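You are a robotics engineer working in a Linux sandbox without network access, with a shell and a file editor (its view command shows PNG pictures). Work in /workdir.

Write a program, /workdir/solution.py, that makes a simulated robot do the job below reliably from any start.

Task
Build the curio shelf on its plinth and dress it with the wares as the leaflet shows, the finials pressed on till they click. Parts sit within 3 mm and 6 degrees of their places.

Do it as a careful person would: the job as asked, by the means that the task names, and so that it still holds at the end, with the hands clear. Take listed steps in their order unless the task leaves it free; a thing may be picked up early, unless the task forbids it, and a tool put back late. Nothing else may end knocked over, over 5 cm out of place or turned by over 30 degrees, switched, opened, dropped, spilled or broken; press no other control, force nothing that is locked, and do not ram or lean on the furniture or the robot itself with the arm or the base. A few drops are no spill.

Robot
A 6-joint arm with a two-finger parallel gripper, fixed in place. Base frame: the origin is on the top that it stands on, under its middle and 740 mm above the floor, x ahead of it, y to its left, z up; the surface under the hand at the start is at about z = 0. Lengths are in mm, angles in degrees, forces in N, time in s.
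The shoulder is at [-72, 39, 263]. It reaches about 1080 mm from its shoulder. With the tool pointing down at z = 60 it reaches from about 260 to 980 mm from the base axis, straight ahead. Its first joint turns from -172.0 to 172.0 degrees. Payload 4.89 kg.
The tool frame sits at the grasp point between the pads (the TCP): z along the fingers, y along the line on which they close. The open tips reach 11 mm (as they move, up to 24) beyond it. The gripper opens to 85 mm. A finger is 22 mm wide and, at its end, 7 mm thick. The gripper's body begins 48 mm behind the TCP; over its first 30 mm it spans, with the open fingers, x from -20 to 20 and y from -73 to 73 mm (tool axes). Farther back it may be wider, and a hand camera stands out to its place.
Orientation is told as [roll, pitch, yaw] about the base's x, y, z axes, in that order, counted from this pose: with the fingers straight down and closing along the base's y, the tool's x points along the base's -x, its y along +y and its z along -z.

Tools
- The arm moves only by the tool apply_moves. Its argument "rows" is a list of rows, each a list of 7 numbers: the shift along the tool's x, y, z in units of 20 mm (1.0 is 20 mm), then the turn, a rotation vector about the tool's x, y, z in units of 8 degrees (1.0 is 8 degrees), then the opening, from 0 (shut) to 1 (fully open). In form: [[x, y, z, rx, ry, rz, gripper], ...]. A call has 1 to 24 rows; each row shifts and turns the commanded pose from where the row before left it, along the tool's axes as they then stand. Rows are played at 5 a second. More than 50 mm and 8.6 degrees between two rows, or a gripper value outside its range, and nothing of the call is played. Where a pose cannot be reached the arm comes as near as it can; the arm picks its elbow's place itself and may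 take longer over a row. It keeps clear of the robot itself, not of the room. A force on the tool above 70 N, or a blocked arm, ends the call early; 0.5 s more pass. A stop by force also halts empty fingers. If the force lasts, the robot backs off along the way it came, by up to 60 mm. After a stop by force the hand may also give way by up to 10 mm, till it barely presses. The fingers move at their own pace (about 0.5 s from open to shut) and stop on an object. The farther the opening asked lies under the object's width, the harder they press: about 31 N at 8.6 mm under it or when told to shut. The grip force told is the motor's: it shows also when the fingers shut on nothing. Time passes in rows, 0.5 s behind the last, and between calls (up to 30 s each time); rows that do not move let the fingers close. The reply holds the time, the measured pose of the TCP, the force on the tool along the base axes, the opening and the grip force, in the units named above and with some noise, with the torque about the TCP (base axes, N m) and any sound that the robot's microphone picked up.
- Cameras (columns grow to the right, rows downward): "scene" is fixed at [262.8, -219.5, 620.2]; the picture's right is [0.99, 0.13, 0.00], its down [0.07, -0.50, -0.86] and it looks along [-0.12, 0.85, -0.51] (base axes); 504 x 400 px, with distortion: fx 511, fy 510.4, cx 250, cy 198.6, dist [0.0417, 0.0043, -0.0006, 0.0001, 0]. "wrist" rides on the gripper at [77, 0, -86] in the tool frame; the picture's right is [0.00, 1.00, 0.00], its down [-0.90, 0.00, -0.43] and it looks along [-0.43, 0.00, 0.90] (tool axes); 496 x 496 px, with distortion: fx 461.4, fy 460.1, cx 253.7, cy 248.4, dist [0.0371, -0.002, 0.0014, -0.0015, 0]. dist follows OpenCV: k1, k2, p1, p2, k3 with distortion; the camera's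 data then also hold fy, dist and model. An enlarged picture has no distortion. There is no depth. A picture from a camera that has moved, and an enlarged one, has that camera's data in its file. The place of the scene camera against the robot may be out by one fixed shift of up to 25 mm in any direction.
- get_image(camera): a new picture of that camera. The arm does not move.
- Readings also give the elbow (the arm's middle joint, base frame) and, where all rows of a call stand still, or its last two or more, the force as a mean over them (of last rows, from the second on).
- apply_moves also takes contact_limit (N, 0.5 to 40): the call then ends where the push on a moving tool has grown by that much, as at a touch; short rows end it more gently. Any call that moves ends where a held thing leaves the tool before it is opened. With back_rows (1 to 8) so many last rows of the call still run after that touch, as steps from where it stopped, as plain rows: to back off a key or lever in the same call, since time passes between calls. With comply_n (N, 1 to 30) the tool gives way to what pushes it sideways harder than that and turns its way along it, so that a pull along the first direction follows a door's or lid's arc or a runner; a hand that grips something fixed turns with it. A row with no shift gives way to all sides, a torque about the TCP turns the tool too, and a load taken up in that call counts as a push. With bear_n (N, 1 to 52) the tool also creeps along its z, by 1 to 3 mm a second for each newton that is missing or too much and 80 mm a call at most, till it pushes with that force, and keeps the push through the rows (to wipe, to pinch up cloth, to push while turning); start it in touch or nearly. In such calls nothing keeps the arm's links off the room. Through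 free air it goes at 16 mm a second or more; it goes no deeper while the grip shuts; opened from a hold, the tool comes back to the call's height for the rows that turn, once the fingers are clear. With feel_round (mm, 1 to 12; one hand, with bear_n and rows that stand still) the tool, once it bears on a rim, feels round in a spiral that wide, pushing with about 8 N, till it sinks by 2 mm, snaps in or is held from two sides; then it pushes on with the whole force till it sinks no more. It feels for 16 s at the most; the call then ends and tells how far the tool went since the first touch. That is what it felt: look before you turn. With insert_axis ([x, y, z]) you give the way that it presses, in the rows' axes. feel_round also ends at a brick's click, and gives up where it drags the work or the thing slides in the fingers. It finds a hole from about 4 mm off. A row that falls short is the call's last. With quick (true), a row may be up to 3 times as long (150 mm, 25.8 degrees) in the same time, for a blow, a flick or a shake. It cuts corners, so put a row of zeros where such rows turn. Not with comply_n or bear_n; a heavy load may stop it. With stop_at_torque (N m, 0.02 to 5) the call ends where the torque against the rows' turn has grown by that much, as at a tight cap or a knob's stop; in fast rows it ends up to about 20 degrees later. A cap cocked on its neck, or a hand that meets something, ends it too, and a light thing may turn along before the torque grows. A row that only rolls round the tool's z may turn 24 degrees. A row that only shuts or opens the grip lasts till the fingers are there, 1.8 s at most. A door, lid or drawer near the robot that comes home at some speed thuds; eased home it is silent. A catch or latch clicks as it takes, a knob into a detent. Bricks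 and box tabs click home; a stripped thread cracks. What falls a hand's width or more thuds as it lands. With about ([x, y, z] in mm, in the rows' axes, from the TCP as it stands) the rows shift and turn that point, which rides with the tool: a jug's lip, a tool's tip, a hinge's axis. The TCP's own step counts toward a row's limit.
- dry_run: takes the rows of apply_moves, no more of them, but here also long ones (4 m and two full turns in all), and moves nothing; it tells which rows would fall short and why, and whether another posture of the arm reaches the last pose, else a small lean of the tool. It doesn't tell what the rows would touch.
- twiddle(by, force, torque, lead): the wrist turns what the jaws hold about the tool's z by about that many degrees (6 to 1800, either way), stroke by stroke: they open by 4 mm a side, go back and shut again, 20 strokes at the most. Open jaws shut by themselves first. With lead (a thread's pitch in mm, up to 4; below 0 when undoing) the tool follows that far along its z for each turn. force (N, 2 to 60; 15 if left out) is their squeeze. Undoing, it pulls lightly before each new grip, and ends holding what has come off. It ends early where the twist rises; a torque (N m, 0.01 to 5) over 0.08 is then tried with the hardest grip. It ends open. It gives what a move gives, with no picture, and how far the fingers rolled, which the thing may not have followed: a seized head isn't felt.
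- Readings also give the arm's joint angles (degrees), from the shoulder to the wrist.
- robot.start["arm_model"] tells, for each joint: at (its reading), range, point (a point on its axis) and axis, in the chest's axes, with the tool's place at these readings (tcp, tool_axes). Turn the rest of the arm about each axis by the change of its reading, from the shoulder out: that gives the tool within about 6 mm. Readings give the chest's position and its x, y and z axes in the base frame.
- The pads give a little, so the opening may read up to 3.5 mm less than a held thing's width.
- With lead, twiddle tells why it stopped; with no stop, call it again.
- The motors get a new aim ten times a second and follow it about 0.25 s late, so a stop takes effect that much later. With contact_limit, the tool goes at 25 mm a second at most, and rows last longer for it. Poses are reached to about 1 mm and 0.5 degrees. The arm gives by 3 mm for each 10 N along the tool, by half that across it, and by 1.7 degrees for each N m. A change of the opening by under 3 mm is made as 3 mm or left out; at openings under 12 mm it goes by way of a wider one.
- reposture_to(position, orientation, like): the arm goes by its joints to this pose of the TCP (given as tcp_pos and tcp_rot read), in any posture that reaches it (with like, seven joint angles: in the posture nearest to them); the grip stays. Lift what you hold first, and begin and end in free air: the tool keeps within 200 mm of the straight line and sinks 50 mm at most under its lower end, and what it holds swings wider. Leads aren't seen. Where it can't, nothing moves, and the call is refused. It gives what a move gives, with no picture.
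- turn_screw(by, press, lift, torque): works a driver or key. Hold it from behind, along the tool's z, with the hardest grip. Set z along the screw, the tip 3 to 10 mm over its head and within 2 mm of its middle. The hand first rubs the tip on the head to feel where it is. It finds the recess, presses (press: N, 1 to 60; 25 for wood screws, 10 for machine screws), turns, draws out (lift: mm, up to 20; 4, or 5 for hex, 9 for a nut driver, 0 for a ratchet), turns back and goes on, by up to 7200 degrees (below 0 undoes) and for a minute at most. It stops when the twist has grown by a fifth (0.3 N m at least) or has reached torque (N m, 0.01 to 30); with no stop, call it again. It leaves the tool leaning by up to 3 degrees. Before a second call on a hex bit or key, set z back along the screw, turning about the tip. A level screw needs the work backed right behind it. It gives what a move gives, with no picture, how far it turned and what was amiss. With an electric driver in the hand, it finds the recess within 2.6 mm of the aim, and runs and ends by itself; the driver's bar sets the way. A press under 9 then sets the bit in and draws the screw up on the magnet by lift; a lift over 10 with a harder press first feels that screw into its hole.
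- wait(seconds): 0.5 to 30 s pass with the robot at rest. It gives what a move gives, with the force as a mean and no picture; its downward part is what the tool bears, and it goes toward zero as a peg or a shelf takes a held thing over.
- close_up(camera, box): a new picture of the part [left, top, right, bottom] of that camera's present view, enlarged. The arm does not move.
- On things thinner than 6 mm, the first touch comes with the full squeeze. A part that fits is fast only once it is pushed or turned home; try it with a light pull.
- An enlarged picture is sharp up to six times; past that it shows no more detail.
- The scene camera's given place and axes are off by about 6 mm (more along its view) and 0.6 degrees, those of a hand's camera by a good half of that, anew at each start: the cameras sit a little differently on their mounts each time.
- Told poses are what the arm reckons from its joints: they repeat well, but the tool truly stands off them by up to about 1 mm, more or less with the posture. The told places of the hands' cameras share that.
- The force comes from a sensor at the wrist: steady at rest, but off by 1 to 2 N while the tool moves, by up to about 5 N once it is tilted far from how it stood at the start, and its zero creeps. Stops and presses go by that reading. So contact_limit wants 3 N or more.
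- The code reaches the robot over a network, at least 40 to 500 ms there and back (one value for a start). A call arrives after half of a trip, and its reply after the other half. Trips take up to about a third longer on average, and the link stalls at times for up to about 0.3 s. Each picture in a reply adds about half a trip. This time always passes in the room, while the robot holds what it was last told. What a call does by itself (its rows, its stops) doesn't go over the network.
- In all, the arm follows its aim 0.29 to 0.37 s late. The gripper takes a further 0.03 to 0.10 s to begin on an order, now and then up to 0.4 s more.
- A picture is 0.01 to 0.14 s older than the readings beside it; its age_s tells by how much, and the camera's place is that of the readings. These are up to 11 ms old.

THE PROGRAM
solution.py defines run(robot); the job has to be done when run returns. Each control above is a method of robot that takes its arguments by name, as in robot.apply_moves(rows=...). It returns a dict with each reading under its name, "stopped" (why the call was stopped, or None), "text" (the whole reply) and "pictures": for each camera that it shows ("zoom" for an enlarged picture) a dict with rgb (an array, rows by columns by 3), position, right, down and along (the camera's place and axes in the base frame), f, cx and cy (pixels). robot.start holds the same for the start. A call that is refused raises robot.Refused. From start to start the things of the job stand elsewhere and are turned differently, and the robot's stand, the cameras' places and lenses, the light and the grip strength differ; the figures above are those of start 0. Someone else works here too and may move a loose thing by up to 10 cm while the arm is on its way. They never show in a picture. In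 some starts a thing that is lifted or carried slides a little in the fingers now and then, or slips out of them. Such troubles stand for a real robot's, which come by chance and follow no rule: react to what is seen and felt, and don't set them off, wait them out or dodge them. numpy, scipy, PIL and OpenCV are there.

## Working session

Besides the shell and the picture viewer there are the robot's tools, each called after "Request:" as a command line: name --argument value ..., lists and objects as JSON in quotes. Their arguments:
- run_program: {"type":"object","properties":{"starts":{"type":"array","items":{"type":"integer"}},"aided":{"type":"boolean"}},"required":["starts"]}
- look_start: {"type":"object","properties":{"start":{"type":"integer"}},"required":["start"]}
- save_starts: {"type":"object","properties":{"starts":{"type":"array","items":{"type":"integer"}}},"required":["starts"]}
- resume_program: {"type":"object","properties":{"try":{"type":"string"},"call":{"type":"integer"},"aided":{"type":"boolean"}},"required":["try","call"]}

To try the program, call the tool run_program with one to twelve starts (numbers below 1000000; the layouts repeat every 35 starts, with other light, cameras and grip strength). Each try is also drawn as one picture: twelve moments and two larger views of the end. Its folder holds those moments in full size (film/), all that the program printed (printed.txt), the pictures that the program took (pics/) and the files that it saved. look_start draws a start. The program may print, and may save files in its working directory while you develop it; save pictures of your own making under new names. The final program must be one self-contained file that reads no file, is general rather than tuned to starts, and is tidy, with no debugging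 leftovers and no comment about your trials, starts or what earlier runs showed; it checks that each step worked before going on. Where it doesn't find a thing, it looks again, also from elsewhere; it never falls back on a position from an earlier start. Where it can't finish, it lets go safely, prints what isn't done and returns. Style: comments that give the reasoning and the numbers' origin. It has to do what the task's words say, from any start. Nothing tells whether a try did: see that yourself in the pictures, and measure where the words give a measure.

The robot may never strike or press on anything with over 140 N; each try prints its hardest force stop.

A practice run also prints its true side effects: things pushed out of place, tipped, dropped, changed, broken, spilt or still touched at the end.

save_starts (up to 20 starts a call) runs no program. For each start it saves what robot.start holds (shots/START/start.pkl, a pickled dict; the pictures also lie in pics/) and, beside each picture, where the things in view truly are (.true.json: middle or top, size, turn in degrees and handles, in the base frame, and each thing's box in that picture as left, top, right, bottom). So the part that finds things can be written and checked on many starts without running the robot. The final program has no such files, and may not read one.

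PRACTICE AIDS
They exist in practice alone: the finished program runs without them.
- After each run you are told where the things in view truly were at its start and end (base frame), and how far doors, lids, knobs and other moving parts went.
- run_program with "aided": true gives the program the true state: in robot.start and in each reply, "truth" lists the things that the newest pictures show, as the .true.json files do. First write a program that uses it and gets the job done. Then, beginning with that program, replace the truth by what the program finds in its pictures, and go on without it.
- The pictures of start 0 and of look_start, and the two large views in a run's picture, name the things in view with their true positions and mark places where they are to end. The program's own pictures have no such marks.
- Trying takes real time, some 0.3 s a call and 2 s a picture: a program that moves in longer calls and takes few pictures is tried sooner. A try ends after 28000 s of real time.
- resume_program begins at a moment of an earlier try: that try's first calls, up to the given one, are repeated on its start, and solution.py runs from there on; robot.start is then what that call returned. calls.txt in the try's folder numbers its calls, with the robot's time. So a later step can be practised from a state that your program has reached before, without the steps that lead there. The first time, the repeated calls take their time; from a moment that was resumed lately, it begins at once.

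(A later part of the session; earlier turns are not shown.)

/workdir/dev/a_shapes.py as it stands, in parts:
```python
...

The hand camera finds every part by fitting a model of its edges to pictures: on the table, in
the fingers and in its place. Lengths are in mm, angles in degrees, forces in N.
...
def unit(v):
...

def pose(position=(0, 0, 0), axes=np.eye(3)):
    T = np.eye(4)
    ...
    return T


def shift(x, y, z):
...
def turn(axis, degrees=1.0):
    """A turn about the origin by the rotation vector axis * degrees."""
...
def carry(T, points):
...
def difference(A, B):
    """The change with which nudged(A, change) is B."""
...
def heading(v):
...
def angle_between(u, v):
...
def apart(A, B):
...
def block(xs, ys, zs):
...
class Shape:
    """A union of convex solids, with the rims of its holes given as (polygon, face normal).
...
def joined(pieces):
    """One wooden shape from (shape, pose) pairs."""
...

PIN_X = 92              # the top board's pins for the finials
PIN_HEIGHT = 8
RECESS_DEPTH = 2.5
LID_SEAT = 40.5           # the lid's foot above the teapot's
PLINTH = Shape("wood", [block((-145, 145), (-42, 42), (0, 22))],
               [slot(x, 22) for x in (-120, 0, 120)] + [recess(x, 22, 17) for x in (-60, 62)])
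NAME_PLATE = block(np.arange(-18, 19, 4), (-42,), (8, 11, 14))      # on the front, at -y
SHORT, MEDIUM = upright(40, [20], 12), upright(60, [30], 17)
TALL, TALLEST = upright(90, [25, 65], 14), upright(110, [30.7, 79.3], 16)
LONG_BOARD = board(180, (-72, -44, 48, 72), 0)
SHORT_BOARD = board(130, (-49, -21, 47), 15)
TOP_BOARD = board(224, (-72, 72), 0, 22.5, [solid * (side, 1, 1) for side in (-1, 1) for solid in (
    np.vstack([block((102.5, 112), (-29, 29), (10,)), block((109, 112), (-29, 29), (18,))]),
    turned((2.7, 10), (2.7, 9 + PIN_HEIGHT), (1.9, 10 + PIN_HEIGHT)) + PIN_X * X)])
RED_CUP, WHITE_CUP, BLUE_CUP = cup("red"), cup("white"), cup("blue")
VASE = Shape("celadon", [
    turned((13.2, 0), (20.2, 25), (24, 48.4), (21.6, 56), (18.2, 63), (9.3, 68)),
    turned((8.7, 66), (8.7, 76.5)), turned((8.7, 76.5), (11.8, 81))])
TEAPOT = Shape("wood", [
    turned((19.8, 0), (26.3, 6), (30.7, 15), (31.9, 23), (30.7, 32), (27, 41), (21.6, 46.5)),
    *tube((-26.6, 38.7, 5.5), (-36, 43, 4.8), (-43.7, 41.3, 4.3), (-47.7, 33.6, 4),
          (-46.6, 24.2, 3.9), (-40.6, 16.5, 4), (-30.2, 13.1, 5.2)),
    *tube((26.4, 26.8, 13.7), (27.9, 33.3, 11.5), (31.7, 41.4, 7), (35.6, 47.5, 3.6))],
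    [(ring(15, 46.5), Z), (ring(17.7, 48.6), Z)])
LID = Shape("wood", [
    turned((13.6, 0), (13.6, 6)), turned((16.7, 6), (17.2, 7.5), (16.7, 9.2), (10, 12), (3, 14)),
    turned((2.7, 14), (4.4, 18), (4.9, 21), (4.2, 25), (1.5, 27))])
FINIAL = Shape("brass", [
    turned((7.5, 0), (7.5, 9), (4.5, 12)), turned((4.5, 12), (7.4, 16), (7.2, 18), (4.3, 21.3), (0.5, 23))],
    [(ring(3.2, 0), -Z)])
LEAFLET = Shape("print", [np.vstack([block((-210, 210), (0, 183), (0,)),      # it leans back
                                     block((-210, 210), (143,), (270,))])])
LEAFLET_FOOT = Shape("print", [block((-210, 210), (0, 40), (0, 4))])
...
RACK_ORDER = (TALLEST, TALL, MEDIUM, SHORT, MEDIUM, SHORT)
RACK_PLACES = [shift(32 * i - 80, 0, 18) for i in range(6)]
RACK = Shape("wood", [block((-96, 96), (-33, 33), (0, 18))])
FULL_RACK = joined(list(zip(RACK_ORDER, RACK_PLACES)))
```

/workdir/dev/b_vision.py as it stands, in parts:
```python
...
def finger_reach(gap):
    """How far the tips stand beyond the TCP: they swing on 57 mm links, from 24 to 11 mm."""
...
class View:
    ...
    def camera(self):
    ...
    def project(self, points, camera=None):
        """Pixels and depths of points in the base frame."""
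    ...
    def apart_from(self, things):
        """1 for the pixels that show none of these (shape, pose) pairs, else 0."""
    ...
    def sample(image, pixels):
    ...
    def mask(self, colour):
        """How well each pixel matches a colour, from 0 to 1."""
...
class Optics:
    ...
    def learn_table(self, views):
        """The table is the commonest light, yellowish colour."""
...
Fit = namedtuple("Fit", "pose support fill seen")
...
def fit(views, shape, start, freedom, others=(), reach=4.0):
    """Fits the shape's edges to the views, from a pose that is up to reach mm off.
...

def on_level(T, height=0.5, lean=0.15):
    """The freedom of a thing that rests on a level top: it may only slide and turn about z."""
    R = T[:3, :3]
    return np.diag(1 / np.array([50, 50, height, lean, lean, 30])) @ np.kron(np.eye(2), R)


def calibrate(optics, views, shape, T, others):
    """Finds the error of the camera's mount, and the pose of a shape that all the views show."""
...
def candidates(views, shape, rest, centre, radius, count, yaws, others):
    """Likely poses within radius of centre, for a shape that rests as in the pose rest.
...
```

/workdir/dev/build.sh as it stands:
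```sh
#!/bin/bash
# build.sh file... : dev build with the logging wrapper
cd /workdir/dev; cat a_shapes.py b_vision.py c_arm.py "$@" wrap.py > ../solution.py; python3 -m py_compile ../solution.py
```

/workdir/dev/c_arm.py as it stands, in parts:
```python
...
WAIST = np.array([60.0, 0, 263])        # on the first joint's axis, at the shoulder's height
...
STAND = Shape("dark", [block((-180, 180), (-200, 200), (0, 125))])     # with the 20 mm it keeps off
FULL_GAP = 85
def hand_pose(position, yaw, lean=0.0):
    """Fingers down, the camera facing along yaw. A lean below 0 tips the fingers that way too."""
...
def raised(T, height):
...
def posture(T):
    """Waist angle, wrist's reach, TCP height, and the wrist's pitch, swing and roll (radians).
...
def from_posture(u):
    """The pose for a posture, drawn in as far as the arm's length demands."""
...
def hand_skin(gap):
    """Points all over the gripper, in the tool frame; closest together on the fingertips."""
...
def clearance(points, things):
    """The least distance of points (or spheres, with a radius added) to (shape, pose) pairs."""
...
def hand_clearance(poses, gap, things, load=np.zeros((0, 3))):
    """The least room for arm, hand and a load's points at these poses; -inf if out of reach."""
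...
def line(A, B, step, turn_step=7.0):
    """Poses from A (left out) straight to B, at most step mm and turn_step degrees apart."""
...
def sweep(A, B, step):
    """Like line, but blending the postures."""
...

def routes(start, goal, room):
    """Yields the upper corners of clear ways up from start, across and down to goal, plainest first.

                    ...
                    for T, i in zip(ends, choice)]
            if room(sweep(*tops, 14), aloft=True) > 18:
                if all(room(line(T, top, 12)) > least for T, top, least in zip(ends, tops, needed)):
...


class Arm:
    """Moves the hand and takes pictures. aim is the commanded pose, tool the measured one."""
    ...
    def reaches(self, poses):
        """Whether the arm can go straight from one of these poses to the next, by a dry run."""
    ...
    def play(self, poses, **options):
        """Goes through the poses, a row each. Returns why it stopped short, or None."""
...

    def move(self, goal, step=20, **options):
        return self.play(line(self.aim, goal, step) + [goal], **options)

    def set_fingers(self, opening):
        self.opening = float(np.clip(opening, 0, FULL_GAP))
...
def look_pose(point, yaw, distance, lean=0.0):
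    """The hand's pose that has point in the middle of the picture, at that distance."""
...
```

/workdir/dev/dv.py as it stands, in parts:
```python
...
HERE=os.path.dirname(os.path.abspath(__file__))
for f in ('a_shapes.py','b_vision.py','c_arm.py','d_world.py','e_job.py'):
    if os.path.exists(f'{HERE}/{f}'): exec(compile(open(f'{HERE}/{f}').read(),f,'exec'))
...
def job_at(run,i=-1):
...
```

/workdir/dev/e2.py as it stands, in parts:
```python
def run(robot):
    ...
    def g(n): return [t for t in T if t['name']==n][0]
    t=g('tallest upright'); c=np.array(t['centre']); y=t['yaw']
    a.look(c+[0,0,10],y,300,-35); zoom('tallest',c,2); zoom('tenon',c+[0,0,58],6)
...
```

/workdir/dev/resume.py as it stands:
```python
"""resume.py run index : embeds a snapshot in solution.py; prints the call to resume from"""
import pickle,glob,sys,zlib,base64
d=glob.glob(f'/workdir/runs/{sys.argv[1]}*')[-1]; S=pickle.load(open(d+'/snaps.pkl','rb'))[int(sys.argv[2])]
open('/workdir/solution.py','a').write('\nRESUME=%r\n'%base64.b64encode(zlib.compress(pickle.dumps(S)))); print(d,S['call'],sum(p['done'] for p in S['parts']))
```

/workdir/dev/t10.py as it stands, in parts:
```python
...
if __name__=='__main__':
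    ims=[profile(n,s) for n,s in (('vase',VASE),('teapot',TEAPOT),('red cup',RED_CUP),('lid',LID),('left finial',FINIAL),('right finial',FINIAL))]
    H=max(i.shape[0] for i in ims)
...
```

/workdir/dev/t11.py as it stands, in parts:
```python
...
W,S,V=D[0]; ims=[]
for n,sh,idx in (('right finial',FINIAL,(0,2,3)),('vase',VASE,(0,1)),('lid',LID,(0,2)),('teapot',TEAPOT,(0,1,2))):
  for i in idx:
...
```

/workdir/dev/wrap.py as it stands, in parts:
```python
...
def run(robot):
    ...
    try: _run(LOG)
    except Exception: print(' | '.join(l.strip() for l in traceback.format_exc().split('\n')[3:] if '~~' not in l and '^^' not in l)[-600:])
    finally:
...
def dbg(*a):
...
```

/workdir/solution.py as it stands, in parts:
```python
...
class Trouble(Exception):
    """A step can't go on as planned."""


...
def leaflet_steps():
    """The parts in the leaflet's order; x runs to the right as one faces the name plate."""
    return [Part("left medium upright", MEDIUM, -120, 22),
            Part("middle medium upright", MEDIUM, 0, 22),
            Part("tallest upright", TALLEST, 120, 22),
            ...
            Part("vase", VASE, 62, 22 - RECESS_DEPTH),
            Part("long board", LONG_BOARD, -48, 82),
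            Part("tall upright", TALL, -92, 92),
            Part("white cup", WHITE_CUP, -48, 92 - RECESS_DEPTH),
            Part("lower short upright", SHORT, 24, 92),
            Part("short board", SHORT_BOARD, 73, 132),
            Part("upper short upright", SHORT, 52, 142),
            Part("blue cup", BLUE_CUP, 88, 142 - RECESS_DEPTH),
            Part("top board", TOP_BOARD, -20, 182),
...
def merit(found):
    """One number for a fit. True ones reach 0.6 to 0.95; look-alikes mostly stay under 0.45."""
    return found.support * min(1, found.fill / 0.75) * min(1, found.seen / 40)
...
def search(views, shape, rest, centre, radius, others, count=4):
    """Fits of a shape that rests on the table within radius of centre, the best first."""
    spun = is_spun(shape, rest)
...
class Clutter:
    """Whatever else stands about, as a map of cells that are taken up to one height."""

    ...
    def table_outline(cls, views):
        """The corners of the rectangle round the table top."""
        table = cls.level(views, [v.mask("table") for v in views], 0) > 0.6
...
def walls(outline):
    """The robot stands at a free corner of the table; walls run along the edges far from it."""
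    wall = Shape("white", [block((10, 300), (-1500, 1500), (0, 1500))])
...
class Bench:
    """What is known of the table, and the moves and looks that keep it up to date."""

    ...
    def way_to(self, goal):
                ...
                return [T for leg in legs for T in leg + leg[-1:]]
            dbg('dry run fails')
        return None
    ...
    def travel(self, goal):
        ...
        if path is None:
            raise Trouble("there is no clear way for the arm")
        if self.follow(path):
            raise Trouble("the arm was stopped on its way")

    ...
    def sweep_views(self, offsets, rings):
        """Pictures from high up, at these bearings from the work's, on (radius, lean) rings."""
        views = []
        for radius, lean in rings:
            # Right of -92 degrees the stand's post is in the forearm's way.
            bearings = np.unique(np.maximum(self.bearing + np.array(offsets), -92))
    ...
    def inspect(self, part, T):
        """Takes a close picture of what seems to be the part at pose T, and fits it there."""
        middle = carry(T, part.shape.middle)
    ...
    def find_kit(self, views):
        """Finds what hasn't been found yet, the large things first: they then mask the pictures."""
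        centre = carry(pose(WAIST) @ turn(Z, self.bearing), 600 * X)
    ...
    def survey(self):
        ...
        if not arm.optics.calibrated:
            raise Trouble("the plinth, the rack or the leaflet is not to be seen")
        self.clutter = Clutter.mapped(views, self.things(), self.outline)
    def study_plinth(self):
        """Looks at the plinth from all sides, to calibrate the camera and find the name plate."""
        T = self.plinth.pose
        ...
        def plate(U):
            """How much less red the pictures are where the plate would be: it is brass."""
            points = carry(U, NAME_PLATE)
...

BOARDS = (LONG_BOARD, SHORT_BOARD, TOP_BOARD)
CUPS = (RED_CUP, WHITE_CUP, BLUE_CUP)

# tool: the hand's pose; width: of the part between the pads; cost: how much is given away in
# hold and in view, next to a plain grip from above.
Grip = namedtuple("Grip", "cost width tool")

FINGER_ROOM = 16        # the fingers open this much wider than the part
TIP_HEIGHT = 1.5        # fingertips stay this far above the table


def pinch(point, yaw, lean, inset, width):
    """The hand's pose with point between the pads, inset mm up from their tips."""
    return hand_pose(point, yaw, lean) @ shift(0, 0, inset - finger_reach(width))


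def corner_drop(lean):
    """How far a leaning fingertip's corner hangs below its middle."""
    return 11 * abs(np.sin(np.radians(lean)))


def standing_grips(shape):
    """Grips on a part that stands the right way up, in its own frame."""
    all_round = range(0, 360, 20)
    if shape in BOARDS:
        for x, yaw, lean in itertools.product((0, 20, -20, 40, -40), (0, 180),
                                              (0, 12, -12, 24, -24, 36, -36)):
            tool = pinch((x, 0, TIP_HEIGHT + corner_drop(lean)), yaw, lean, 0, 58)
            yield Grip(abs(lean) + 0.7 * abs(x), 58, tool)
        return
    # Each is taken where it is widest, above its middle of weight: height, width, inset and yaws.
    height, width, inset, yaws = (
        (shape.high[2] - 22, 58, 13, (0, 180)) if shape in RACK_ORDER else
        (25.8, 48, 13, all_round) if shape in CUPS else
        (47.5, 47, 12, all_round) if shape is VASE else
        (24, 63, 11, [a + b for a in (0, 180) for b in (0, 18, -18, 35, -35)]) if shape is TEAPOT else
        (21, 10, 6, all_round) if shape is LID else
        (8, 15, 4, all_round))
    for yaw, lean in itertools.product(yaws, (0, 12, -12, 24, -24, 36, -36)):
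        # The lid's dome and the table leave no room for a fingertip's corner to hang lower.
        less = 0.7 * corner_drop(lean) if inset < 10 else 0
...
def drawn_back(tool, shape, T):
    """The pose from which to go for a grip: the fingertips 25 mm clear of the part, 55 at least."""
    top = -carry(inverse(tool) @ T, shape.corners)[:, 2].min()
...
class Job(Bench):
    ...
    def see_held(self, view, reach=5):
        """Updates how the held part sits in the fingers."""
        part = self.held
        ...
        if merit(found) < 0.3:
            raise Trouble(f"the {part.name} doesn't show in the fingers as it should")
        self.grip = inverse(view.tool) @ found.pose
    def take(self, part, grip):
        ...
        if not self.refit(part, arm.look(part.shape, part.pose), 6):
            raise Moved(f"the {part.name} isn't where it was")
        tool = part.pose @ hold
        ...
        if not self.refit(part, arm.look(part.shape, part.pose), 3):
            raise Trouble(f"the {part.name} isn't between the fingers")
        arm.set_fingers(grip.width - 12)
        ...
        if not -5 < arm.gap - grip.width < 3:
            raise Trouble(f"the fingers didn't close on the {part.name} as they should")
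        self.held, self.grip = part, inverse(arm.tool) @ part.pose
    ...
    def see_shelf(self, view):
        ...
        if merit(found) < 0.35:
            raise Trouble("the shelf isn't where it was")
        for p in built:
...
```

```bash
cd /workdir/dev; cp -r /workdir/dev /workdir/dev_old1; python3 - <<'EOF'
s=open('a_shapes.py').read()
s+='''
BOARDS = (LONG_BOARD, SHORT_BOARD, TOP_BOARD)
UPRIGHTS = (SHORT, MEDIUM, TALL, TALLEST)
CUPS = (RED_CUP, WHITE_CUP, BLUE_CUP)


def resting(shape, axis, degrees):
    """The pose of a shape that is tipped over so far and lies on the table, its middle at the origin."""
    T = turn(axis, degrees) @ shift(*-shape.middle)
    return shift(0, 0, -carry(T, shape.corners)[:, 2].min()) @ T


def rests(shape):
    """The ways a part can lie on the table, the usual one first."""
    if shape in UPRIGHTS:
        return [resting(shape, Y, 90)]
    if shape is FINIAL:
        return [resting(shape, Y, 90), np.eye(4)]
    return [np.eye(4)]


def is_upright(T):
    return T[2, 2] > 0.95


def is_spun(shape, T):
    """Whether the shape at pose T looks the same however it is turned about the vertical."""
    return shape.round and abs(T[2, 2]) > 0.95


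def like_poses(shape, T):
    """The poses in which the shape looks just as it does at T."""
    step = 20 if shape.round else 180 if shape in UPRIGHTS or shape is TOP_BOARD else 360
    return [T @ turn(Z, yaw) for yaw in range(0, 360, step)]


def nearest_like(shape, T, near):
    """Of the poses in which the shape looks as it does at T, the one turned least from near."""
    if shape.round:
        axis = unit(np.cross(near[:3, 2], T[:3, 2]))
        return pose(T[:3, 3], (turn(axis, angle_between(near[:3, 2], T[:3, 2])) @ near)[:3, :3])
    return min(like_poses(shape, T), key=lambda U: np.linalg.norm(difference(near, U)[3:]))

'''
open('a_shapes.py','w').write(s)

s=open('b_vision.py').read()
s=s.replace('''def on_level(T, height=0.5, lean=0.15):
    """The freedom of a thing that rests on a level top: it may only slide and turn about z."""
    R = T[:3, :3]
    return np.diag(1 / np.array([50, 50, height, lean, lean, 30])) @ np.kron(np.eye(2), R)
''','''def on_level(T, height=0.5, lean=0.15, slide=50):
    """The freedom of a thing that rests on a level top: it may only slide and turn about z."""
    freedom = np.array([slide, slide, height, lean, lean, 0.6 * slide])
    return np.diag(1 / freedom) @ np.kron(np.eye(2), T[:3, :3])


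def in_fingers(grip, slide):
    """The freedom of a held part: it can slide and turn in the pads' plane, and hardly otherwise."""
    R, p = grip[:3, :3], grip[:3, 3]
    to_tool = np.block([[R, np.radians(np.cross(p, R.T).T)], [np.zeros((3, 3)), R]])
    return np.diag(1 / np.array([slide, 0.8, slide, 0.8, 1.3 * slide, 0.8])) @ to_tool


def track(view, shape, T, freedom, others):
    """Fits a shape that should be at pose T; freedom(slide) tells how it may have moved.

    Some changes hardly show, such as the distance of a cup seen from above. So a large one is
    believed only if it fits clearly better than a small one.
    """
    near = fit([view], shape, T, freedom(1), others, 2.5)
    if near.support > 0.88:
        return near
    far = fit([view], shape, T, freedom(6), others, 10)
    return far if far.support > near.support + 0.1 else near
''')
open('b_vision.py','w').write(s)
EOF
cat > d_world.py <<'EOF'
# ------------------------------------------------------------------------------------------------
# The kit, and finding it on the table
# ------------------------------------------------------------------------------------------------

class Trouble(Exception):
    """A step can't go on as planned."""


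class Part:
    """A part of the kit: where it is (None while unknown), and its place in the plinth's frame."""

    def __init__(self, name, shape, x=0, z=0):
        self.name, self.shape, self.place = name, shape, shift(x, 0, z)
        self.pose = self.last_seen = None
        self.done = False

    def lose(self):
        self.last_seen, self.pose, self.done = carry(self.pose, self.shape.middle), None, False


def leaflet_steps():
    """The parts in the leaflet's order; x runs to the right as one faces the name plate."""
    return [Part("left medium upright", MEDIUM, -120, 22),
            Part("middle medium upright", MEDIUM, 0, 22),
            Part("tallest upright", TALLEST, 120, 22),
            Part("red cup", RED_CUP, -60, 22 - RECESS_DEPTH),
            Part("vase", VASE, 62, 22 - RECESS_DEPTH),
            Part("long board", LONG_BOARD, -48, 82),
            Part("tall upright", TALL, -92, 92),
            Part("white cup", WHITE_CUP, -48, 92 - RECESS_DEPTH),
            Part("lower short upright", SHORT, 24, 92),
            Part("short board", SHORT_BOARD, 73, 132),
            Part("upper short upright", SHORT, 52, 142),
            Part("blue cup", BLUE_CUP, 88, 142 - RECESS_DEPTH),
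            Part("top board", TOP_BOARD, -20, 182),
            Part("left finial", FINIAL, -20 - PIN_X, 192),
            Part("right finial", FINIAL, -20 + PIN_X, 192),
            Part("teapot", TEAPOT, -20, 192 - RECESS_DEPTH),
            Part("lid", LID, -20, 192 - RECESS_DEPTH + LID_SEAT)]


GOOD_MERIT = 0.38


def merit(found):
    """One number for a fit. True ones reach 0.6 to 0.95; look-alikes mostly stay under 0.45."""
    return found.support * min(1, found.fill / 0.75) * min(1, found.seen / 40)


def both_ways(shape, T):
    """T, and T turned end for end: a rough outline says little about which way round a thing lies."""
    middle = pose(carry(T, shape.middle))
    return [T] if is_spun(shape, T) else [T, middle @ turn(Z, 180) @ inverse(middle) @ T]


def search(views, shape, rest, centre, radius, others, count=4):
    """Fits of a shape that rests on the table within radius of centre, the best first."""
    yaws = [0] if is_spun(shape, rest) else np.arange(0, 360, np.clip(500 / shape.radius, 3, 30))
    # The leaflet hides all behind it, so only its foot marks its place clearly.
    probe = LEAFLET_FOOT if shape is LEAFLET else shape
    fits = [fit(views, shape, U, on_level(U, 1, 0.2), others, 5 + shape.radius / 20)
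            for T in candidates(views, probe, rest, centre, radius, count, yaws, others)
            for U in both_ways(probe, T)]
    fits.sort(key=merit, reverse=True)
    middles = [carry(f.pose, shape.middle) for f in fits]
    return [f for i, f in enumerate(fits)
            if all(np.linalg.norm(middles[i] - m) > 12 for m in middles[:i])]


class Clutter:
    """Whatever else stands about, as a map of cells that are taken up to one height."""

    CELL, CORNER, CELLS = 5, np.array([-1300, -1300]), 520

    def __init__(self, taken, height):
        self.away = distance_transform_edt(~taken) * self.CELL if taken.any() else taken + 1e3
        self.low, self.high = np.r_[self.CORNER, 0], np.r_[-self.CORNER, height]

    def depth(self, points):
        cells = ((points[:, :2] - self.CORNER) / self.CELL).round().astype(int)
        column, row = np.clip(cells, 0, self.CELLS - 1).T
        return -np.maximum(self.away[row, column], points[:, 2] - self.high[2])

    @classmethod
    def level(cls, views, images, z):
        return sum(view.level(image, z, cls.CORNER, cls.CELL, cls.CELLS)
                   for view, image in zip(views, images))

    @classmethod
    def table_outline(cls, views):
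        """The corners of the rectangle round the table top."""
        table = cls.level(views, [v.mask("table") for v in views], 0) > 0.6
        table = cv2.morphologyEx(table.astype(np.uint8), cv2.MORPH_OPEN, np.ones((7, 7)))
        outline = max(cv2.findContours(table, cv2.RETR_EXTERNAL, cv2.CHAIN_APPROX_SIMPLE)[0],
                      key=cv2.contourArea)
        return cv2.boxPoints(cv2.minAreaRect(outline)) * cls.CELL + cls.CORNER

    @classmethod
    def mapped(cls, views, known, outline):
        """Maps of unknown things. A cell is free from the height at which table shows through it."""
        unknown = [v.usable * v.apart_from(known) for v in views]
        table = [v.mask("table") * u for v, u in zip(views, unknown)]
        on_table = cv2.fillConvexPoly(np.zeros((cls.CELLS,) * 2, np.uint8),
                                      ((outline - cls.CORNER) / cls.CELL).astype(np.int32), 1)
        taken = (cls.level(views, unknown, 0) > 0.9) & (cv2.erode(on_table, np.ones((7, 7))) > 0)
        maps = []
        for z, height in ((0, 35), (30, 70), (65, 110)):
            taken &= cls.level(views, table, z) < 0.4
            taken = cv2.morphologyEx(taken.astype(np.uint8), cv2.MORPH_OPEN, np.ones((3, 3))) > 0
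            maps.append((cls(taken, height), np.eye(4)))
        return maps


def walls(outline):
    """The robot stands at a free corner of the table; walls run along the edges far from it."""
    wall = Shape("white", [block((10, 300), (-1500, 1500), (0, 1500))])
    for a, b in zip(outline, np.roll(outline, -1, axis=0)):
        foot = a - unit(b - a) * (a @ unit(b - a))
        if np.linalg.norm(foot) > 550:
            yield wall, shift(*foot, 0) @ turn(Z, heading(foot))


class Bench:
    """What is known of the table, and the moves and looks that keep it up to date."""

    def __init__(self, arm):
        self.arm, self.parts = arm, leaflet_steps()
        self.plinth = Part("plinth", PLINTH)
        self.rack = Part("rack", RACK)
        self.leaflet = Part("leaflet", LEAFLET)
        self.fixed, self.clutter, self.outline = [(STAND, np.eye(4))], [], None
        self.held = self.grip = None        # the part in the hand, and its pose in the tool frame
        # The scene camera is aimed at the work.
        scene = arm.robot.start["pictures"]["scene"]
        eye, along = np.array(scene["position"]), np.array(scene["along"])
        self.bearing = heading(eye - along * eye[2] / along[2] - WAIST)

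    def things(self, *without):
        if self.held:
            self.held.pose = self.arm.tool @ self.grip
        everything = [self.plinth, self.rack, self.leaflet] + self.parts
        return [(p.shape, p.pose) for p in everything if p.pose is not None and p not in without]

    def obstacles(self, *without):
        return self.things(self.held, *without) + self.fixed + self.clutter

    def loose(self):
        """The parts that lie on the table."""
        return [p for p in self.parts if p.pose is not None and p is not self.held
                and carry(p.pose, p.shape.corners)[:, 2].min() < 4]

    # ---- Getting about

    def room(self, poses, more=()):
        """The least room for the hand as it is now, with its load, at these poses."""
        load = carry(self.grip, self.held.shape.skin) if self.held else np.zeros((0, 3))
        return hand_clearance(poses, self.arm.gap, self.obstacles() + list(more), load)

    def way_to(self, goal, then=()):
        """A clear path to goal, from where the arm can go on to the poses then; or None."""
        # Any loose part may have been moved since it was seen, so cross above the tallest of them.
        tallest = max((p.shape.high[2] for p in self.loose() if p.shape not in UPRIGHTS), default=10)
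        sheet = Shape("dark", [block((-2e3, 2e3), (-2e3, 2e3), (-50, tallest - 8))]), np.eye(4)
        start, step = self.arm.aim, 30 if self.held else 45
        for A, B in routes(start, goal, self.room, lambda poses: self.room(poses, [sheet])):
            across = sweep(A, B, step)
            if self.arm.reaches([A, *across[::-(len(across) // 8 + 1)][::-1], goal, *then]):
                # The arm lags by a third of a second: a still row stops it cutting a corner.
                legs = line(start, A, step), across, line(B, goal, step)
                return [T for leg in legs for T in leg + leg[-1:]]
            dbg('dry run fails')
        return None

    def follow(self, path, **options):
        """Plays a path and returns why it stopped short, or None. A lost load is a Trouble."""
        gap = self.arm.gap
        stop = self.arm.play(path, **options)
        if stop: dbg('stop',stop[:90],self.arm.tool[:3,3],self.arm.force,self.arm.gap)
        if self.held and (self.arm.gap < gap - 4 or stop and "left" in stop):
            dbg('DROP',self.arm.text)
            part, self.held = self.held, None
            part.pose = self.arm.tool @ self.grip
            part.lose()
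            raise Trouble(f"the {part.name} slipped out of the fingers")
        return stop

    def move(self, goal, step, **options):
        """Goes straight to goal, in rows of step mm, and settles there."""
        return self.follow(line(self.arm.aim, goal, step) + [goal], **options)

    def travel(self, goal, then=()):
        path = self.way_to(goal, then)
        if path is None:
            raise Trouble("there is no clear way for the arm")
        if self.follow(path):
            raise Trouble("the arm was stopped on its way")

    def face(self, point, distance, yaws=(0, 35, -35, 70, -70, 110, -110, 150, -150)):
        """Aims the camera at point, from the first of these directions (0 is outward) that is free."""
        outward = heading(point - WAIST)
        for further, lean, yaw in itertools.product((0, 80), (0, -15, 15, -30, 30), yaws):
            T = look_pose(point, outward + yaw, distance + further, lean)
            if self.room([T]) > 20:
                path = self.way_to(T)
                if path and not self.follow(path):
                    return True
        return False

    # ---- Finding things

    def sweep_views(self, offsets, rings):
        """Pictures from high up, at these bearings from the work's, on (radius, lean) rings."""
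        views = []
        for radius, lean in rings:
            # Right of -92 degrees the stand's post is in the forearm's way.
            bearings = np.unique(np.maximum(self.bearing + np.array(offsets), -92))
            if heading(self.arm.aim[:3, 3] - WAIST) > bearings.mean():
                bearings = bearings[::-1]
            for bearing in bearings:
                spot = carry(pose((*WAIST[:2], 430)) @ turn(Z, bearing), radius * X)
                T = hand_pose(spot, bearing, lean)
                path = self.way_to(T) if self.room([T]) > 20 else None
                if path and not self.follow(path):
                    views.append(self.arm.look())
        return views

    def first_sweep(self):
        return self.sweep_views((-50, -25, 0, 25, 50), ((500, 0), (430, 22)))

    def second_sweep(self):
        return self.sweep_views((-62, -37, -12, 12, 37, 62), ((680, 8), (480, 12)))

    def inspect(self, part, T):
        """Takes a close picture of what seems to be the part at pose T, and fits it there."""
        if not self.face(carry(T, part.shape.middle), 220 + 0.5 * part.shape.radius):
            return Fit(T, 0.0, 0.0, 0.0)
        view = self.arm.look(part.shape, T)
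        return max((fit([view], part.shape, U, on_level(U), self.things(part), 6)
                    for U in both_ways(part.shape, T)), key=merit)

    def find(self, part, views, centre=None, radius=750, ways=None):
        """Looks for the part in the views, lying in so many ways. A close picture has to agree."""
        if centre is None:
            centre = carry(pose(WAIST) @ turn(Z, self.bearing), 600 * X)
        fits = [f for rest in rests(part.shape)[:ways]
                for f in search(views, part.shape, rest, centre, radius, self.things(part))]
        for found in sorted(fits, key=merit, reverse=True)[:3]:
            if merit(found) > 0.35:
                close = self.inspect(part, found.pose)
                dbg('find',part.name,found.pose[:2,3].round(),merit(found),'close',close.pose[:3,3],heading(close.pose[:3,0]),*close[1:])
                if merit(close) > GOOD_MERIT:
                    part.pose = close.pose
                    return True
        return False

    def find_again(self, part):
        """Looks for a lost part round where it was last seen, from two sides, then all over."""
        if part.last_seen is not None:
            centre, views = part.last_seen * (1, 1, 0), []
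            for yaws in ((0, 35, -35, 70, -70), (110, -110, 150, -150, 70, -70)):
                if self.face(centre, 430, yaws):
                    views.append(self.arm.look())
                    if self.find(part, views, centre, 220):
                        return
        views = []
        for sweep_table in (self.first_sweep, self.second_sweep):
            views += sweep_table()
            if self.find(part, views):
                return
        raise Trouble(f"the {part.name} is not to be seen")

    def find_kit(self, views):
        """Finds what hasn't been found yet, the large things first: they then mask the pictures."""
        centre = carry(pose(WAIST) @ turn(Z, self.bearing), 600 * X)
        for thing, shape in ((self.plinth, PLINTH), (self.leaflet, LEAFLET), (self.rack, FULL_RACK)):
            if thing.pose is None:
                fits = search(views, shape, np.eye(4), centre, 750, self.things(), 6)
                dbg('find',shape.colour,[round(float(merit(f)),2) for f in fits[:3]])
                if not fits or merit(fits[0]) < 0.42:
                    return False
                thing.pose = fits[0].pose
        if not self.arm.optics.calibrated:
            self.fill_rack()
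            self.study_plinth()
            self.leaflet.pose = fit(views, LEAFLET, self.leaflet.pose, on_level(np.eye(4)), (), 8).pose
            self.rack.pose = fit(views, FULL_RACK, self.rack.pose, on_level(np.eye(4)), (), 6).pose
            self.fill_rack()
        for part in sorted(self.parts, key=lambda p: -p.shape.radius):
            if part.pose is None:
                self.find(part, views, ways=1)
        return all(p.pose is not None for p in self.parts)

    def fill_rack(self):
        uprights = [p for p in self.parts if p.shape in UPRIGHTS]
        for shape, T in zip(RACK_ORDER, RACK_PLACES):
            part = next(p for p in uprights if p.shape is shape)
            part.pose = self.rack.pose @ T
            uprights.remove(part)

    def survey(self):
        """The first look round: the table and its walls, the kit, and what else stands there."""
        arm = self.arm
        # An arm that starts beyond the post has to swing clear of it before it draws in.
        start = posture(arm.aim)
        if start[0] < np.radians(-105):
            arm.play(sweep(arm.aim, from_posture(np.r_[np.radians(-100), start[1:]]), 45))
        views = self.first_sweep()
        arm.optics.learn_table(views)
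        self.outline = Clutter.table_outline(views)
        self.fixed += walls(self.outline)
        dbg('table',self.outline.round().tolist(),[T[:2,3].round().tolist() for s,T in self.fixed[1:]])
        if not self.find_kit(views):
            views += self.second_sweep()
            self.find_kit(views)
        if not arm.optics.calibrated:
            raise Trouble("the plinth, the rack or the leaflet is not to be seen")
        self.clutter = Clutter.mapped(views, self.things(), self.outline)

    def study_plinth(self):
        """Looks at the plinth from all sides, to calibrate the camera and find the name plate."""
        T = self.plinth.pose
        along = heading(T[:3, 0]) - heading(T[:3, 3] - WAIST)
        yaws = sorted((along + k * 90 + 180) % 360 - 180 for k in range(4))
        views = [self.arm.look() for yaw, distance in zip(yaws, (300, 230, 300, 230))
                 if self.face(carry(T, 22 * Z), distance, (yaw, yaw + 20, yaw - 20))]
        T = calibrate(self.arm.optics, views, PLINTH, T, self.things(self.plinth))

        def plate(U):
            """How much less red the pictures are where the plate would be: it is brass."""
            points = carry(U, NAME_PLATE)
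            shown = [1 - v.sample(v.mask("wood"), v.project(points)[0]).mean() for v in views
                     if carry(inverse(U), v.camera[:3, 3])[1] < -90]
            return np.mean(shown) if shown else 0.5
        dbg('mount',difference(np.eye(4),self.arm.optics.mount_error),'plate',plate(T),plate(T@turn(Z,180)),len(views),'offset',self.arm.offset)
        T = max(T, T @ turn(Z, 180), key=plate)
        self.plinth.pose = fit(views, PLINTH, T, on_level(T), self.things(self.plinth), 2).pose

    def free_spots(self, part):
        """Bare places in easy reach where the part could be put down: roomy ones near it first."""
        scored, obstacles = [], self.obstacles(part)
        for bearing, radius in itertools.product(range(-60, 61, 4), range(380, 760, 30)):
            spot = carry(pose((*WAIST[:2], 0)) @ turn(Z, max(self.bearing + bearing, -80)), radius * X)
            edge = cv2.pointPolygonTest(self.outline.astype(np.float32), spot[:2].tolist(), True)
            # Past 120 mm round the part even a leaning hand has no use for more room.
            room = min(edge, 80 + clearance(np.array([[*spot[:2], 5, 80 + part.shape.radius]]), obstacles))
            if room > 25 and edge > part.shape.radius + 40:
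                scored.append((0.05 * np.linalg.norm(spot - part.pose[:3, 3]) - room, spot))
        spots = []
        for _, spot in sorted(scored, key=lambda pair: pair[0]):
            if all(np.linalg.norm(spot - other) > 80 for other in spots):
                spots.append(spot)
        return spots[:5]

EOF
cat > e_job.py <<'EOF'
# ------------------------------------------------------------------------------------------------
# Ways to hold the parts
# ------------------------------------------------------------------------------------------------

# hold: the hand's pose in the part's frame; width: of the part between the pads; cost: what is
# given away in hold and in view next to a plain grip from above, counted in degrees of lean.
Grip = namedtuple("Grip", "cost width hold")

FINGER_ROOM = 16        # the fingers open this much wider than the part
SQUEEZE = 12            # and are told to shut this much narrower: that gives their full force
LEANS = (0, 12, -12, 24, -24, 36, -36, 45, -45, 52, -52)


def pinches(shape, upright):
    """Where a part can be pinched, in its own frame: where it is widest, above its middle of weight.

    Each is a cost, a point, the heading of the line between the pads, the part's width there, and
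    how far up the pads the point should lie.
    """
    if shape in BOARDS:
        return [(0.7 * abs(x), (x, 0, 5), 90, 58, 8) for x in (0, 20, -20, 40, -40)]
    if shape in UPRIGHTS:
        return [(0, (0, 0, shape.high[2] - 22), 90, 58, 13)]
    if shape is TEAPOT:
        return [(0.3 * abs(a), (0, 0, 24), 90 + a, 63, 11) for a in (0, 18, -18, 35, -35)]
    height, width, inset = ((25.8, 48, 13) if shape in CUPS else (47.5, 47, 12) if shape is VASE else
                            (21, 10, 6) if shape is LID else (12, 15, 8) if upright else (17, 15, 8))
    return [(0, (0, 0, height), a, width, inset) for a in range(10, 180, 20)]


def grips(shape, T):
    """The grips from above on a part at pose T."""
    # The fingertips keep 1.5 mm above the table, or above the lid's dome.
    floor = carry(T, shape.corners)[:, 2].min() + (13.5 if shape is LID and is_upright(T) else 1.5)
    for cost, point, across, width, inset in pinches(shape, is_upright(T)):
        point, axis = carry(T, point), (T @ turn(Z, across))[:3, 0]
        for side, lean in itertools.product((90, -90), LEANS if abs(axis[2]) < 0.15 else ()):
            # Where that is too low, the point is taken nearer to the pad's lowest corner.
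            sin, cos = np.sin(np.radians(lean)), np.cos(np.radians(lean))
            share = min(1, (point[2] - floor) / (inset * cos + 11 * abs(sin)))
            aside = 11 * (1 - share) * np.sign(lean)
            tool = (hand_pose(point, heading(axis) + side, lean)
                    @ shift(aside, 0, share * inset - finger_reach(width)))
            grip = Grip(cost, width, inverse(T) @ tool)
            if clearance(hand_skin(open_gap(grip)), [(shape, inverse(grip.hold))]) > 0.5:
                yield grip


def open_gap(grip):
    return min(grip.width + FINGER_ROOM, FULL_GAP)


def lean_of(tool):
    return angle_between(tool[:3, 2], -Z)


def drawn_back(tool, shape, T):
    """The pose from which to go for a grip: the fingertips 25 mm clear of the part, 55 at least."""
    top = -carry(inverse(tool) @ T, shape.corners)[:, 2].min()
    return tool @ shift(0, 0, -np.clip(top + 45, 55, 85))


def entry_depth(shape):
    """How far above its seat a part first meets what guides it in."""
    return (9 if shape in BOARDS + UPRIGHTS else PIN_HEIGHT if shape is FINIAL
            else 8.5 if shape is LID else RECESS_DEPTH)


# ------------------------------------------------------------------------------------------------
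# The job
# ------------------------------------------------------------------------------------------------

ATTEMPTS = 10           # for each part, the moves that only turn it or put it aside included


class Job(Bench):
    """Plans, takes and places the parts, one after another."""

    def __init__(self, arm):
        super().__init__(arm)
        self.failed = []        # the hand's poses in grips on the present part that came to nothing

    # ---- Planning

    def grip_room(self, part, grip, T):
        """The least room for the hand at a grip on the part at pose T, and on its ways in and out."""
        tool, gap = T @ grip.hold, open_gap(grip)
        if carry(tool, hand_skin(gap))[:, 2].min() < 0.5:
            return -np.inf
        poses = [tool, *line(tool, drawn_back(tool, part.shape, T), 25), raised(tool, 30)]
        return hand_clearance(poses, gap, self.obstacles(part))

    def best_move(self, part, start, goals, steepest=55, accept=lambda goal: True):
        """The best grip that takes the part from start to one of the goals, and that goal; or None."""
        options = []
        for grip, goal in itertools.product(grips(part.shape, start), goals):
            tools = start @ grip.hold, goal @ grip.hold
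            if lean_of(tools[1]) < steepest:
                # Least roll at the wrist keeps the camera on the robot's side, and the moves short.
                cost = grip.cost + sum(lean_of(T) / 2 + 3 * abs(posture(T)[5]) for T in tools)
                cost += 40 * sum(np.linalg.norm(difference(T, tools[0])) < 22 for T in self.failed)
                options.append((cost, grip, goal))
        known = {}

        def room(grip, T):
            key = tuple((T @ grip.hold).round(1).flat)
            if key not in known:
                known[key] = self.grip_room(part, grip, T)
            return known[key]
        best, least_cost = None, np.inf
        for cost, grip, goal in sorted(options, key=lambda option: option[0]):
            if cost > least_cost:
                break
            if room(grip, start) > 2 and room(grip, goal) > 2:
                cost += 3 * max(0, 9 - min(room(grip, start), room(grip, goal)))
                if cost < least_cost and accept(goal):
                    best, least_cost = (grip, goal), cost
        return best

    def move_home(self, part, start):
        # A finial is pressed on along the fingers, so it has to be stood up first.
        steepest = 30 if part.shape is FINIAL else 55
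        return self.best_move(part, start, like_poses(part.shape, self.seat(part)), steepest)

    def move_aside(self, part, start, turns=1):
        """A move to a free spot from where the part can go home, or be stood up first; or None."""
        ways = [shift(*-start[:3, 3] * (1, 1, 0)) @ start][:turns]
        if not is_upright(start) and part.shape not in UPRIGHTS:    # a tenon is too thin to stand on
            ways.insert(0, np.eye(4))
        if part.shape in UPRIGHTS and is_upright(start):
            return None
        known = {}

        def leads_on(goal):
            key = tuple(goal[:3, 3 if is_spun(part.shape, goal) else slice(None)].round(1).flat)
            if key not in known:
                known[key] = self.move_home(part, goal) or self.move_aside(part, goal, 0)
            return known[key]
        for rest, spot in itertools.product(ways, self.free_spots(part)):
            goals = [shift(*spot) @ turn(Z, yaw) @ rest for yaw in range(0, 360, 30)]
            move = self.best_move(part, start, goals, accept=leads_on)
            if move:
                return move
        return None

    # ---- Keeping track

    def refit(self, part, view):
        """Updates the pose of a part at rest from a picture; False if it isn't where it should be."""
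        T = part.pose
        found = track(view, part.shape, T, lambda slide: on_level(T, 0.7, 0.3, 1.5 * slide),
                      self.things(part))
        dbg(' refit',part.name,difference(T,found.pose),*found[1:])
        if merit(found) > GOOD_MERIT:
            part.pose = nearest_like(part.shape, found.pose, T)
        return merit(found) > GOOD_MERIT or found.seen < 40

    def see_held(self, view):
        """Updates how the held part sits in the fingers."""
        part = self.held
        found = track(view, part.shape, view.tool @ self.grip,
                      lambda slide: in_fingers(self.grip, 0.8 * slide), self.things(part))
        dbg(' held',difference(view.tool@self.grip,found.pose),*found[1:])
        if merit(found) < 0.3:
            raise Trouble(f"the {part.name} doesn't show in the fingers as it should")
        self.grip = inverse(view.tool) @ found.pose

    def see_shelf(self, view):
        """Updates the pose of the plinth, and of all that stands on it, from its woodwork."""
        built = [self.plinth] + [p for p in self.parts if p.done]
        wood = [p for p in built if p.shape in (PLINTH, *BOARDS, *UPRIGHTS)]
        T = self.plinth.pose
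        found = track(view, joined([(p.shape, p.place) for p in wood]), T,
                      lambda slide: on_level(T, 0.5, 0.05, slide), self.things(*wood))
        dbg(' shelf',difference(T,found.pose),*found[1:])
        if found.seen < 150:        # a board in the hand can hide nearly all of it
            return
        if merit(found) < 0.35:
            raise Trouble("the shelf isn't where it was")
        for p in built:
            p.pose = found.pose @ inverse(T) @ p.pose

    def seat(self, part, view=None):
        """The pose at which the part belongs, on what bears it as the picture shows that."""
        if view:
            self.see_shelf(view)
        bearers = [p for p in self.parts if p.done and p.place[2, 3] < part.place[2, 3]
                   and p.shape in (*BOARDS, TEAPOT)]
        if part.shape in BOARDS or not bearers:
            return self.plinth.pose @ part.place
        bearer = bearers[-1]
        if view:
            found = fit([view], bearer.shape, bearer.pose, (1, 1, 0.4, 0.1, 0.1, 0.5),
                        self.things(bearer), 2)
            dbg(' bearer',difference(bearer.pose,found.pose),*found[1:])
            bearer.pose = found.pose if merit(found) > GOOD_MERIT else bearer.pose
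        T = bearer.pose @ inverse(bearer.place) @ part.place
        return shift(*T[:3, 3]) @ turn(Z, heading(T[:3, 0]))

    def look_round(self, part):
        """Makes sure that the part, and all that could have been put beside it, lie where they did."""
        if not self.face(carry(part.pose, part.shape.middle), 400):
            return
        view = self.arm.look()
        for p in self.loose():
            if apart(p.pose, part.pose) < 250 and not self.refit(p, view):
                close = self.inspect(p, p.pose)
                if merit(close) > GOOD_MERIT:
                    p.pose = close.pose
                else:
                    p.lose()

    # ---- Taking

    def take(self, part, grip):
        arm, shape = self.arm, part.shape
        tool = part.pose @ grip.hold
        self.failed.append(tool)
        arm.opening = open_gap(grip)
        self.travel(drawn_back(tool, shape, part.pose), [tool, raised(tool, 30)])
        if not self.refit(part, arm.look(shape, part.pose)):
            self.failed.pop()
            part.lose()
            raise Trouble(f"the {part.name} isn't where it was")
        tool = part.pose @ grip.hold
        back = drawn_back(tool, shape, part.pose)
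        self.follow(line(arm.aim, back, 10) + line(back, tool @ shift(0, 0, -45), 15))
        if self.move(tool, 4, contact_limit=5):
            raise Trouble(f"the fingers met something on their way to the {part.name}")
        if not self.refit(part, arm.look(shape, part.pose)):
            raise Trouble(f"the {part.name} isn't between the fingers")
        dbg(' at grip',difference(part.pose@grip.hold,arm.tool))
        if apart(part.pose @ grip.hold, arm.tool) > 1.5:
            self.move(part.pose @ grip.hold, 2, contact_limit=5)
        arm.set_fingers(grip.width - SQUEEZE)
        dbg(' gap',arm.gap,grip.width,arm.force)
        # The pads give by up to 3.5 mm.
        if not -5 < arm.gap - grip.width < 3:
            arm.set_fingers(open_gap(grip))
            raise Trouble(f"the fingers didn't close on the {part.name} as they should")
        self.held, self.grip = part, inverse(arm.tool) @ part.pose
        # Slowly while a tenon or a rim may still catch.
        out, clear = raised(arm.aim, 12), raised(arm.aim, 30)
        self.follow(line(arm.aim, out, 3) + line(out, clear, 9) + [clear])
        self.see_held(arm.look(shape, arm.tool @ self.grip))

    # ---- Placing

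    def line_up(self, locate, height):
        """Brings the held part to height mm over the pose that locate(view) gives it.

        Returns the hand's pose that seats it. Part and seat are measured in the same picture,
        so the errors of camera and arm drop out.
        """
        for look in range(4):
            view = self.arm.look()
            self.see_held(view)
            now = view.tool @ self.grip
            seat = nearest_like(self.held.shape, locate(view), now)
            tool, miss = seat @ inverse(self.grip), difference(raised(seat, height), now)
            dbg(' miss',miss)
            # The hand itself comes to rest up to 0.7 mm off its aim.
            if look and np.hypot(*miss[:2]) < 1 and np.abs(miss[3:]).max() < 0.8:
                break
            if self.room([raised(tool, height)]) < 0:
                raise Trouble(f"the {self.held.name} has slid too far in the fingers")
            self.follow(line(self.arm.aim, raised(tool, height), 6, 3) + [raised(tool, height)])
        return tool

    def lower(self, locate):
        """Lets the held part down into its seat; where it catches, again a little to one side."""
        arm, part = self.arm, self.held
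        above = entry_depth(part.shape) + 3
        for dx, dy in ((0, 0), (0, 0), (1.5, 0), (-1.5, 0), (0, 1.5), (0, -1.5)):
            tool = self.line_up(locate, above)
            tool = tool @ self.grip @ shift(dx, dy, 0) @ inverse(self.grip)
            # No deeper than 1 mm past the seat: some 6 N on a board's free end would tip it up.
            self.follow(line(arm.aim, raised(tool, above), 3)
                        + line(raised(tool, above), raised(tool, -1), 1.5), contact_limit=6)
            high = arm.tool[2, 3] - tool[2, 3]
            dbg(' down',high,difference(tool,arm.tool),arm.force)
            if part.shape is FINIAL and high < 6.5:
                return self.press(tool)
            if high < 2.2:
                return
            self.move(raised(tool, above + 8), 3)
        raise Trouble(f"the {part.name} doesn't go into its place")

    def press(self, tool):
        arm = self.arm
        for i in range(16):
            self.follow([raised(arm.aim, -1.0)])
            dbg(' press',arm.aim[2,3]-tool[2,3],arm.tool[2,3]-tool[2,3],arm.force,[l for l in arm.text.split('\n') if 'sound' in l or 'click' in l])
            arm.look()
            if 'click' in arm.text or arm.force[2] > 28:
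                break

    def let_go(self):
        """Opens the fingers and draws them back along their own line."""
        arm, part = self.arm, self.held
        part.pose, self.held = arm.tool @ self.grip, None
        arm.set_fingers(arm.gap + FINGER_ROOM)
        self.move(drawn_back(arm.aim, part.shape, part.pose), 10)

    def put_home(self, part, goal):
        """Puts the held part in its place on the shelf, and checks that it sits there."""
        arm, shape = self.arm, part.shape
        hover = raised(goal @ inverse(self.grip), entry_depth(shape) + 15)
        if shape in BOARDS:
            # A board hides what is under it, so the shelf is measured from beside it.
            self.travel(max((hover @ shift(0, y, 0) for y in (-60, 60)), key=lambda T: self.room([T])))
            view = arm.look()
            self.see_held(view)
            self.see_shelf(view)
            self.move(raised(nearest_like(shape, self.seat(part), goal), 24) @ inverse(self.grip), 15)
        else:
            self.travel(hover)
        self.lower(lambda view: self.seat(part, view))
        self.let_go()

        view = arm.look()
        seat = self.seat(part, view)
        found = track(view, shape, part.pose, lambda slide: on_level(seat, slide, slide, 2 * slide),
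                      self.things(part))
        part.pose = nearest_like(shape, found.pose, seat)
        miss = difference(seat, part.pose)
        dbg(' placed',miss,*found[1:])
        if merit(found) < 0.3:
            part.lose()
            raise Trouble(f"the {part.name} didn't stay in its place")
        # Slots and pins leave no choice of place; a recess does, and gets a finer test.
        if (np.hypot(*miss[:2]) > (2 if entry_depth(shape) == RECESS_DEPTH else 3)
                or miss[2] > 3 or np.abs(miss[3:]).max() > 4):
            raise Trouble(f"the {part.name} doesn't sit well")
        part.done = True

    def put_aside(self, part, goal):
        """Puts the held part down at a pose on the table."""
        self.travel(raised(goal @ inverse(self.grip), 25))
        self.see_held(self.arm.look(part.shape, self.arm.tool @ self.grip))
        tool = nearest_like(part.shape, goal, self.arm.aim @ self.grip) @ inverse(self.grip)
        self.move(raised(tool, 6), 6)
        self.move(raised(tool, -2), 1.5, contact_limit=4)
        dbg(' aside',difference(tool,self.arm.tool),self.arm.force)
        self.let_go()
        part.pose = nearest_like(part.shape, goal, part.pose)
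        if not self.refit(part, self.arm.look(part.shape, part.pose)):
            part.lose()

    # ---- The whole

    def advance(self, part):
        """One try at getting the part into its place, or to where it can be taken better."""
        if part.pose is not None and part in self.loose():
            self.look_round(part)
        for lost in self.parts:
            if lost.pose is None:
                self.find_again(lost)
        home = self.move_home(part, part.pose)
        move = home or self.move_aside(part, part.pose)
        if not move:
            raise Trouble(f"there is no way to take the {part.name}")
        grip, goal = move
        dbg('==',part.name,'home' if home else 'aside',part.pose[:3,3],goal[:3,3],np.degrees(posture(part.pose@grip.hold)[3:]).round(),np.degrees(posture(goal@grip.hold)[3:]).round())
        self.take(part, grip)
        (self.put_home if home else self.put_aside)(part, goal)

    def recover(self):
        """Frees the hand after a trouble."""
        if self.held:
            raise SystemExit
        self.move(self.arm.aim @ shift(0, 0, -40), 8, contact_limit=10)

    def build(self):
        for part in self.parts:
            if part.done: continue
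            self.failed = []
            for _ in range(ATTEMPTS):
                dbgsnap(self)
                try:
                    self.advance(part)
                except Trouble as trouble:
                    dbg('TROUBLE',trouble)
                    print(f"Trying again: {trouble}.")
                    self.recover()
                if part.done:
                    break
            else:
                raise Trouble(f"the {part.name} couldn't be put in its place")


def run(robot):
    job = Job(Arm(robot))
    job.survey()
    job.build()

EOF
python3 - <<'EOF'
s=open('c_arm.py').read()
s=s.replace('def routes(start, goal, room):','def routes(start, goal, room, room_aloft):').replace('if room(sweep(*tops, 14), aloft=True) > 18:','if room_aloft(sweep(*tops, 14)) > 18:')
s=s.replace('''    def move(self, goal, step=20, **options):
        return self.play(line(self.aim, goal, step) + [goal], **options)

''','')
open('c_arm.py','w').write(s)
s=open('wrap.py').read()
s=s.replace("except Exception: print(","except BaseException: print(")
open('wrap.py','w').write(s)
EOF
cat > t23.py <<'EOF'
from dv import *
S=pickle.load(open('/workdir/runs/025_start27/snaps.pkl','rb'))
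for d in S[-1]['parts']: d.setdefault('last_seen',None)
d=S[-1]['parts'][12]; d['pose']=nearest_like(TOP_BOARD,d['pose'],S[-1]['parts'][17]['pose'])
pickle.dump(S,open('/workdir/runs/025_start27/snaps.pkl','wb'))
j=job_at('025',-1)
for p in j.parts[13:16]:
    t=time.time()
    m=j.move_home(p,p.pose); print(p.name,bool(m),time.time()-t)
    if not m: m=j.move_aside(p,p.pose)
    if m: g,G=m; print(time.time()-t,p.pose[:3,3],G[:3,3],G[2,2],lean_of(p.pose@g.hold),lean_of(G@g.hold),g.hold[:3,3])
EOF
python3 t23.py
```

```text
left finial False 0.04681873321533203
9.967198610305786 [  19.69 -476.38    7.75] [ 549.66 -101.17    7.75] 1.9361243828662627e-05 11.999999999999988 12.000000000000018 [-19.74   0.    16.62]
right finial False 0.01838374137878418
6.824029922485352 [ 173.5  -716.72    7.46] [ 549.66 -101.17    7.46] 3.875958263099194e-05 0.0 0.0 [-17.98  -0.    17.  ]
teapot True 0.4464378356933594
0.44646382331848145 [ 111.32 -508.7    -0.13] [ 264.19 -503.58  190.23] 0.9999999999999997 0.0 0.027793823687671373 [-0.  0. 31.]
```

```bash
cd /workdir/dev; ./build.sh d_world.py e_job.py; python3 resume.py 025 -1
```

```text
/workdir/runs/025_start27 125 13
```

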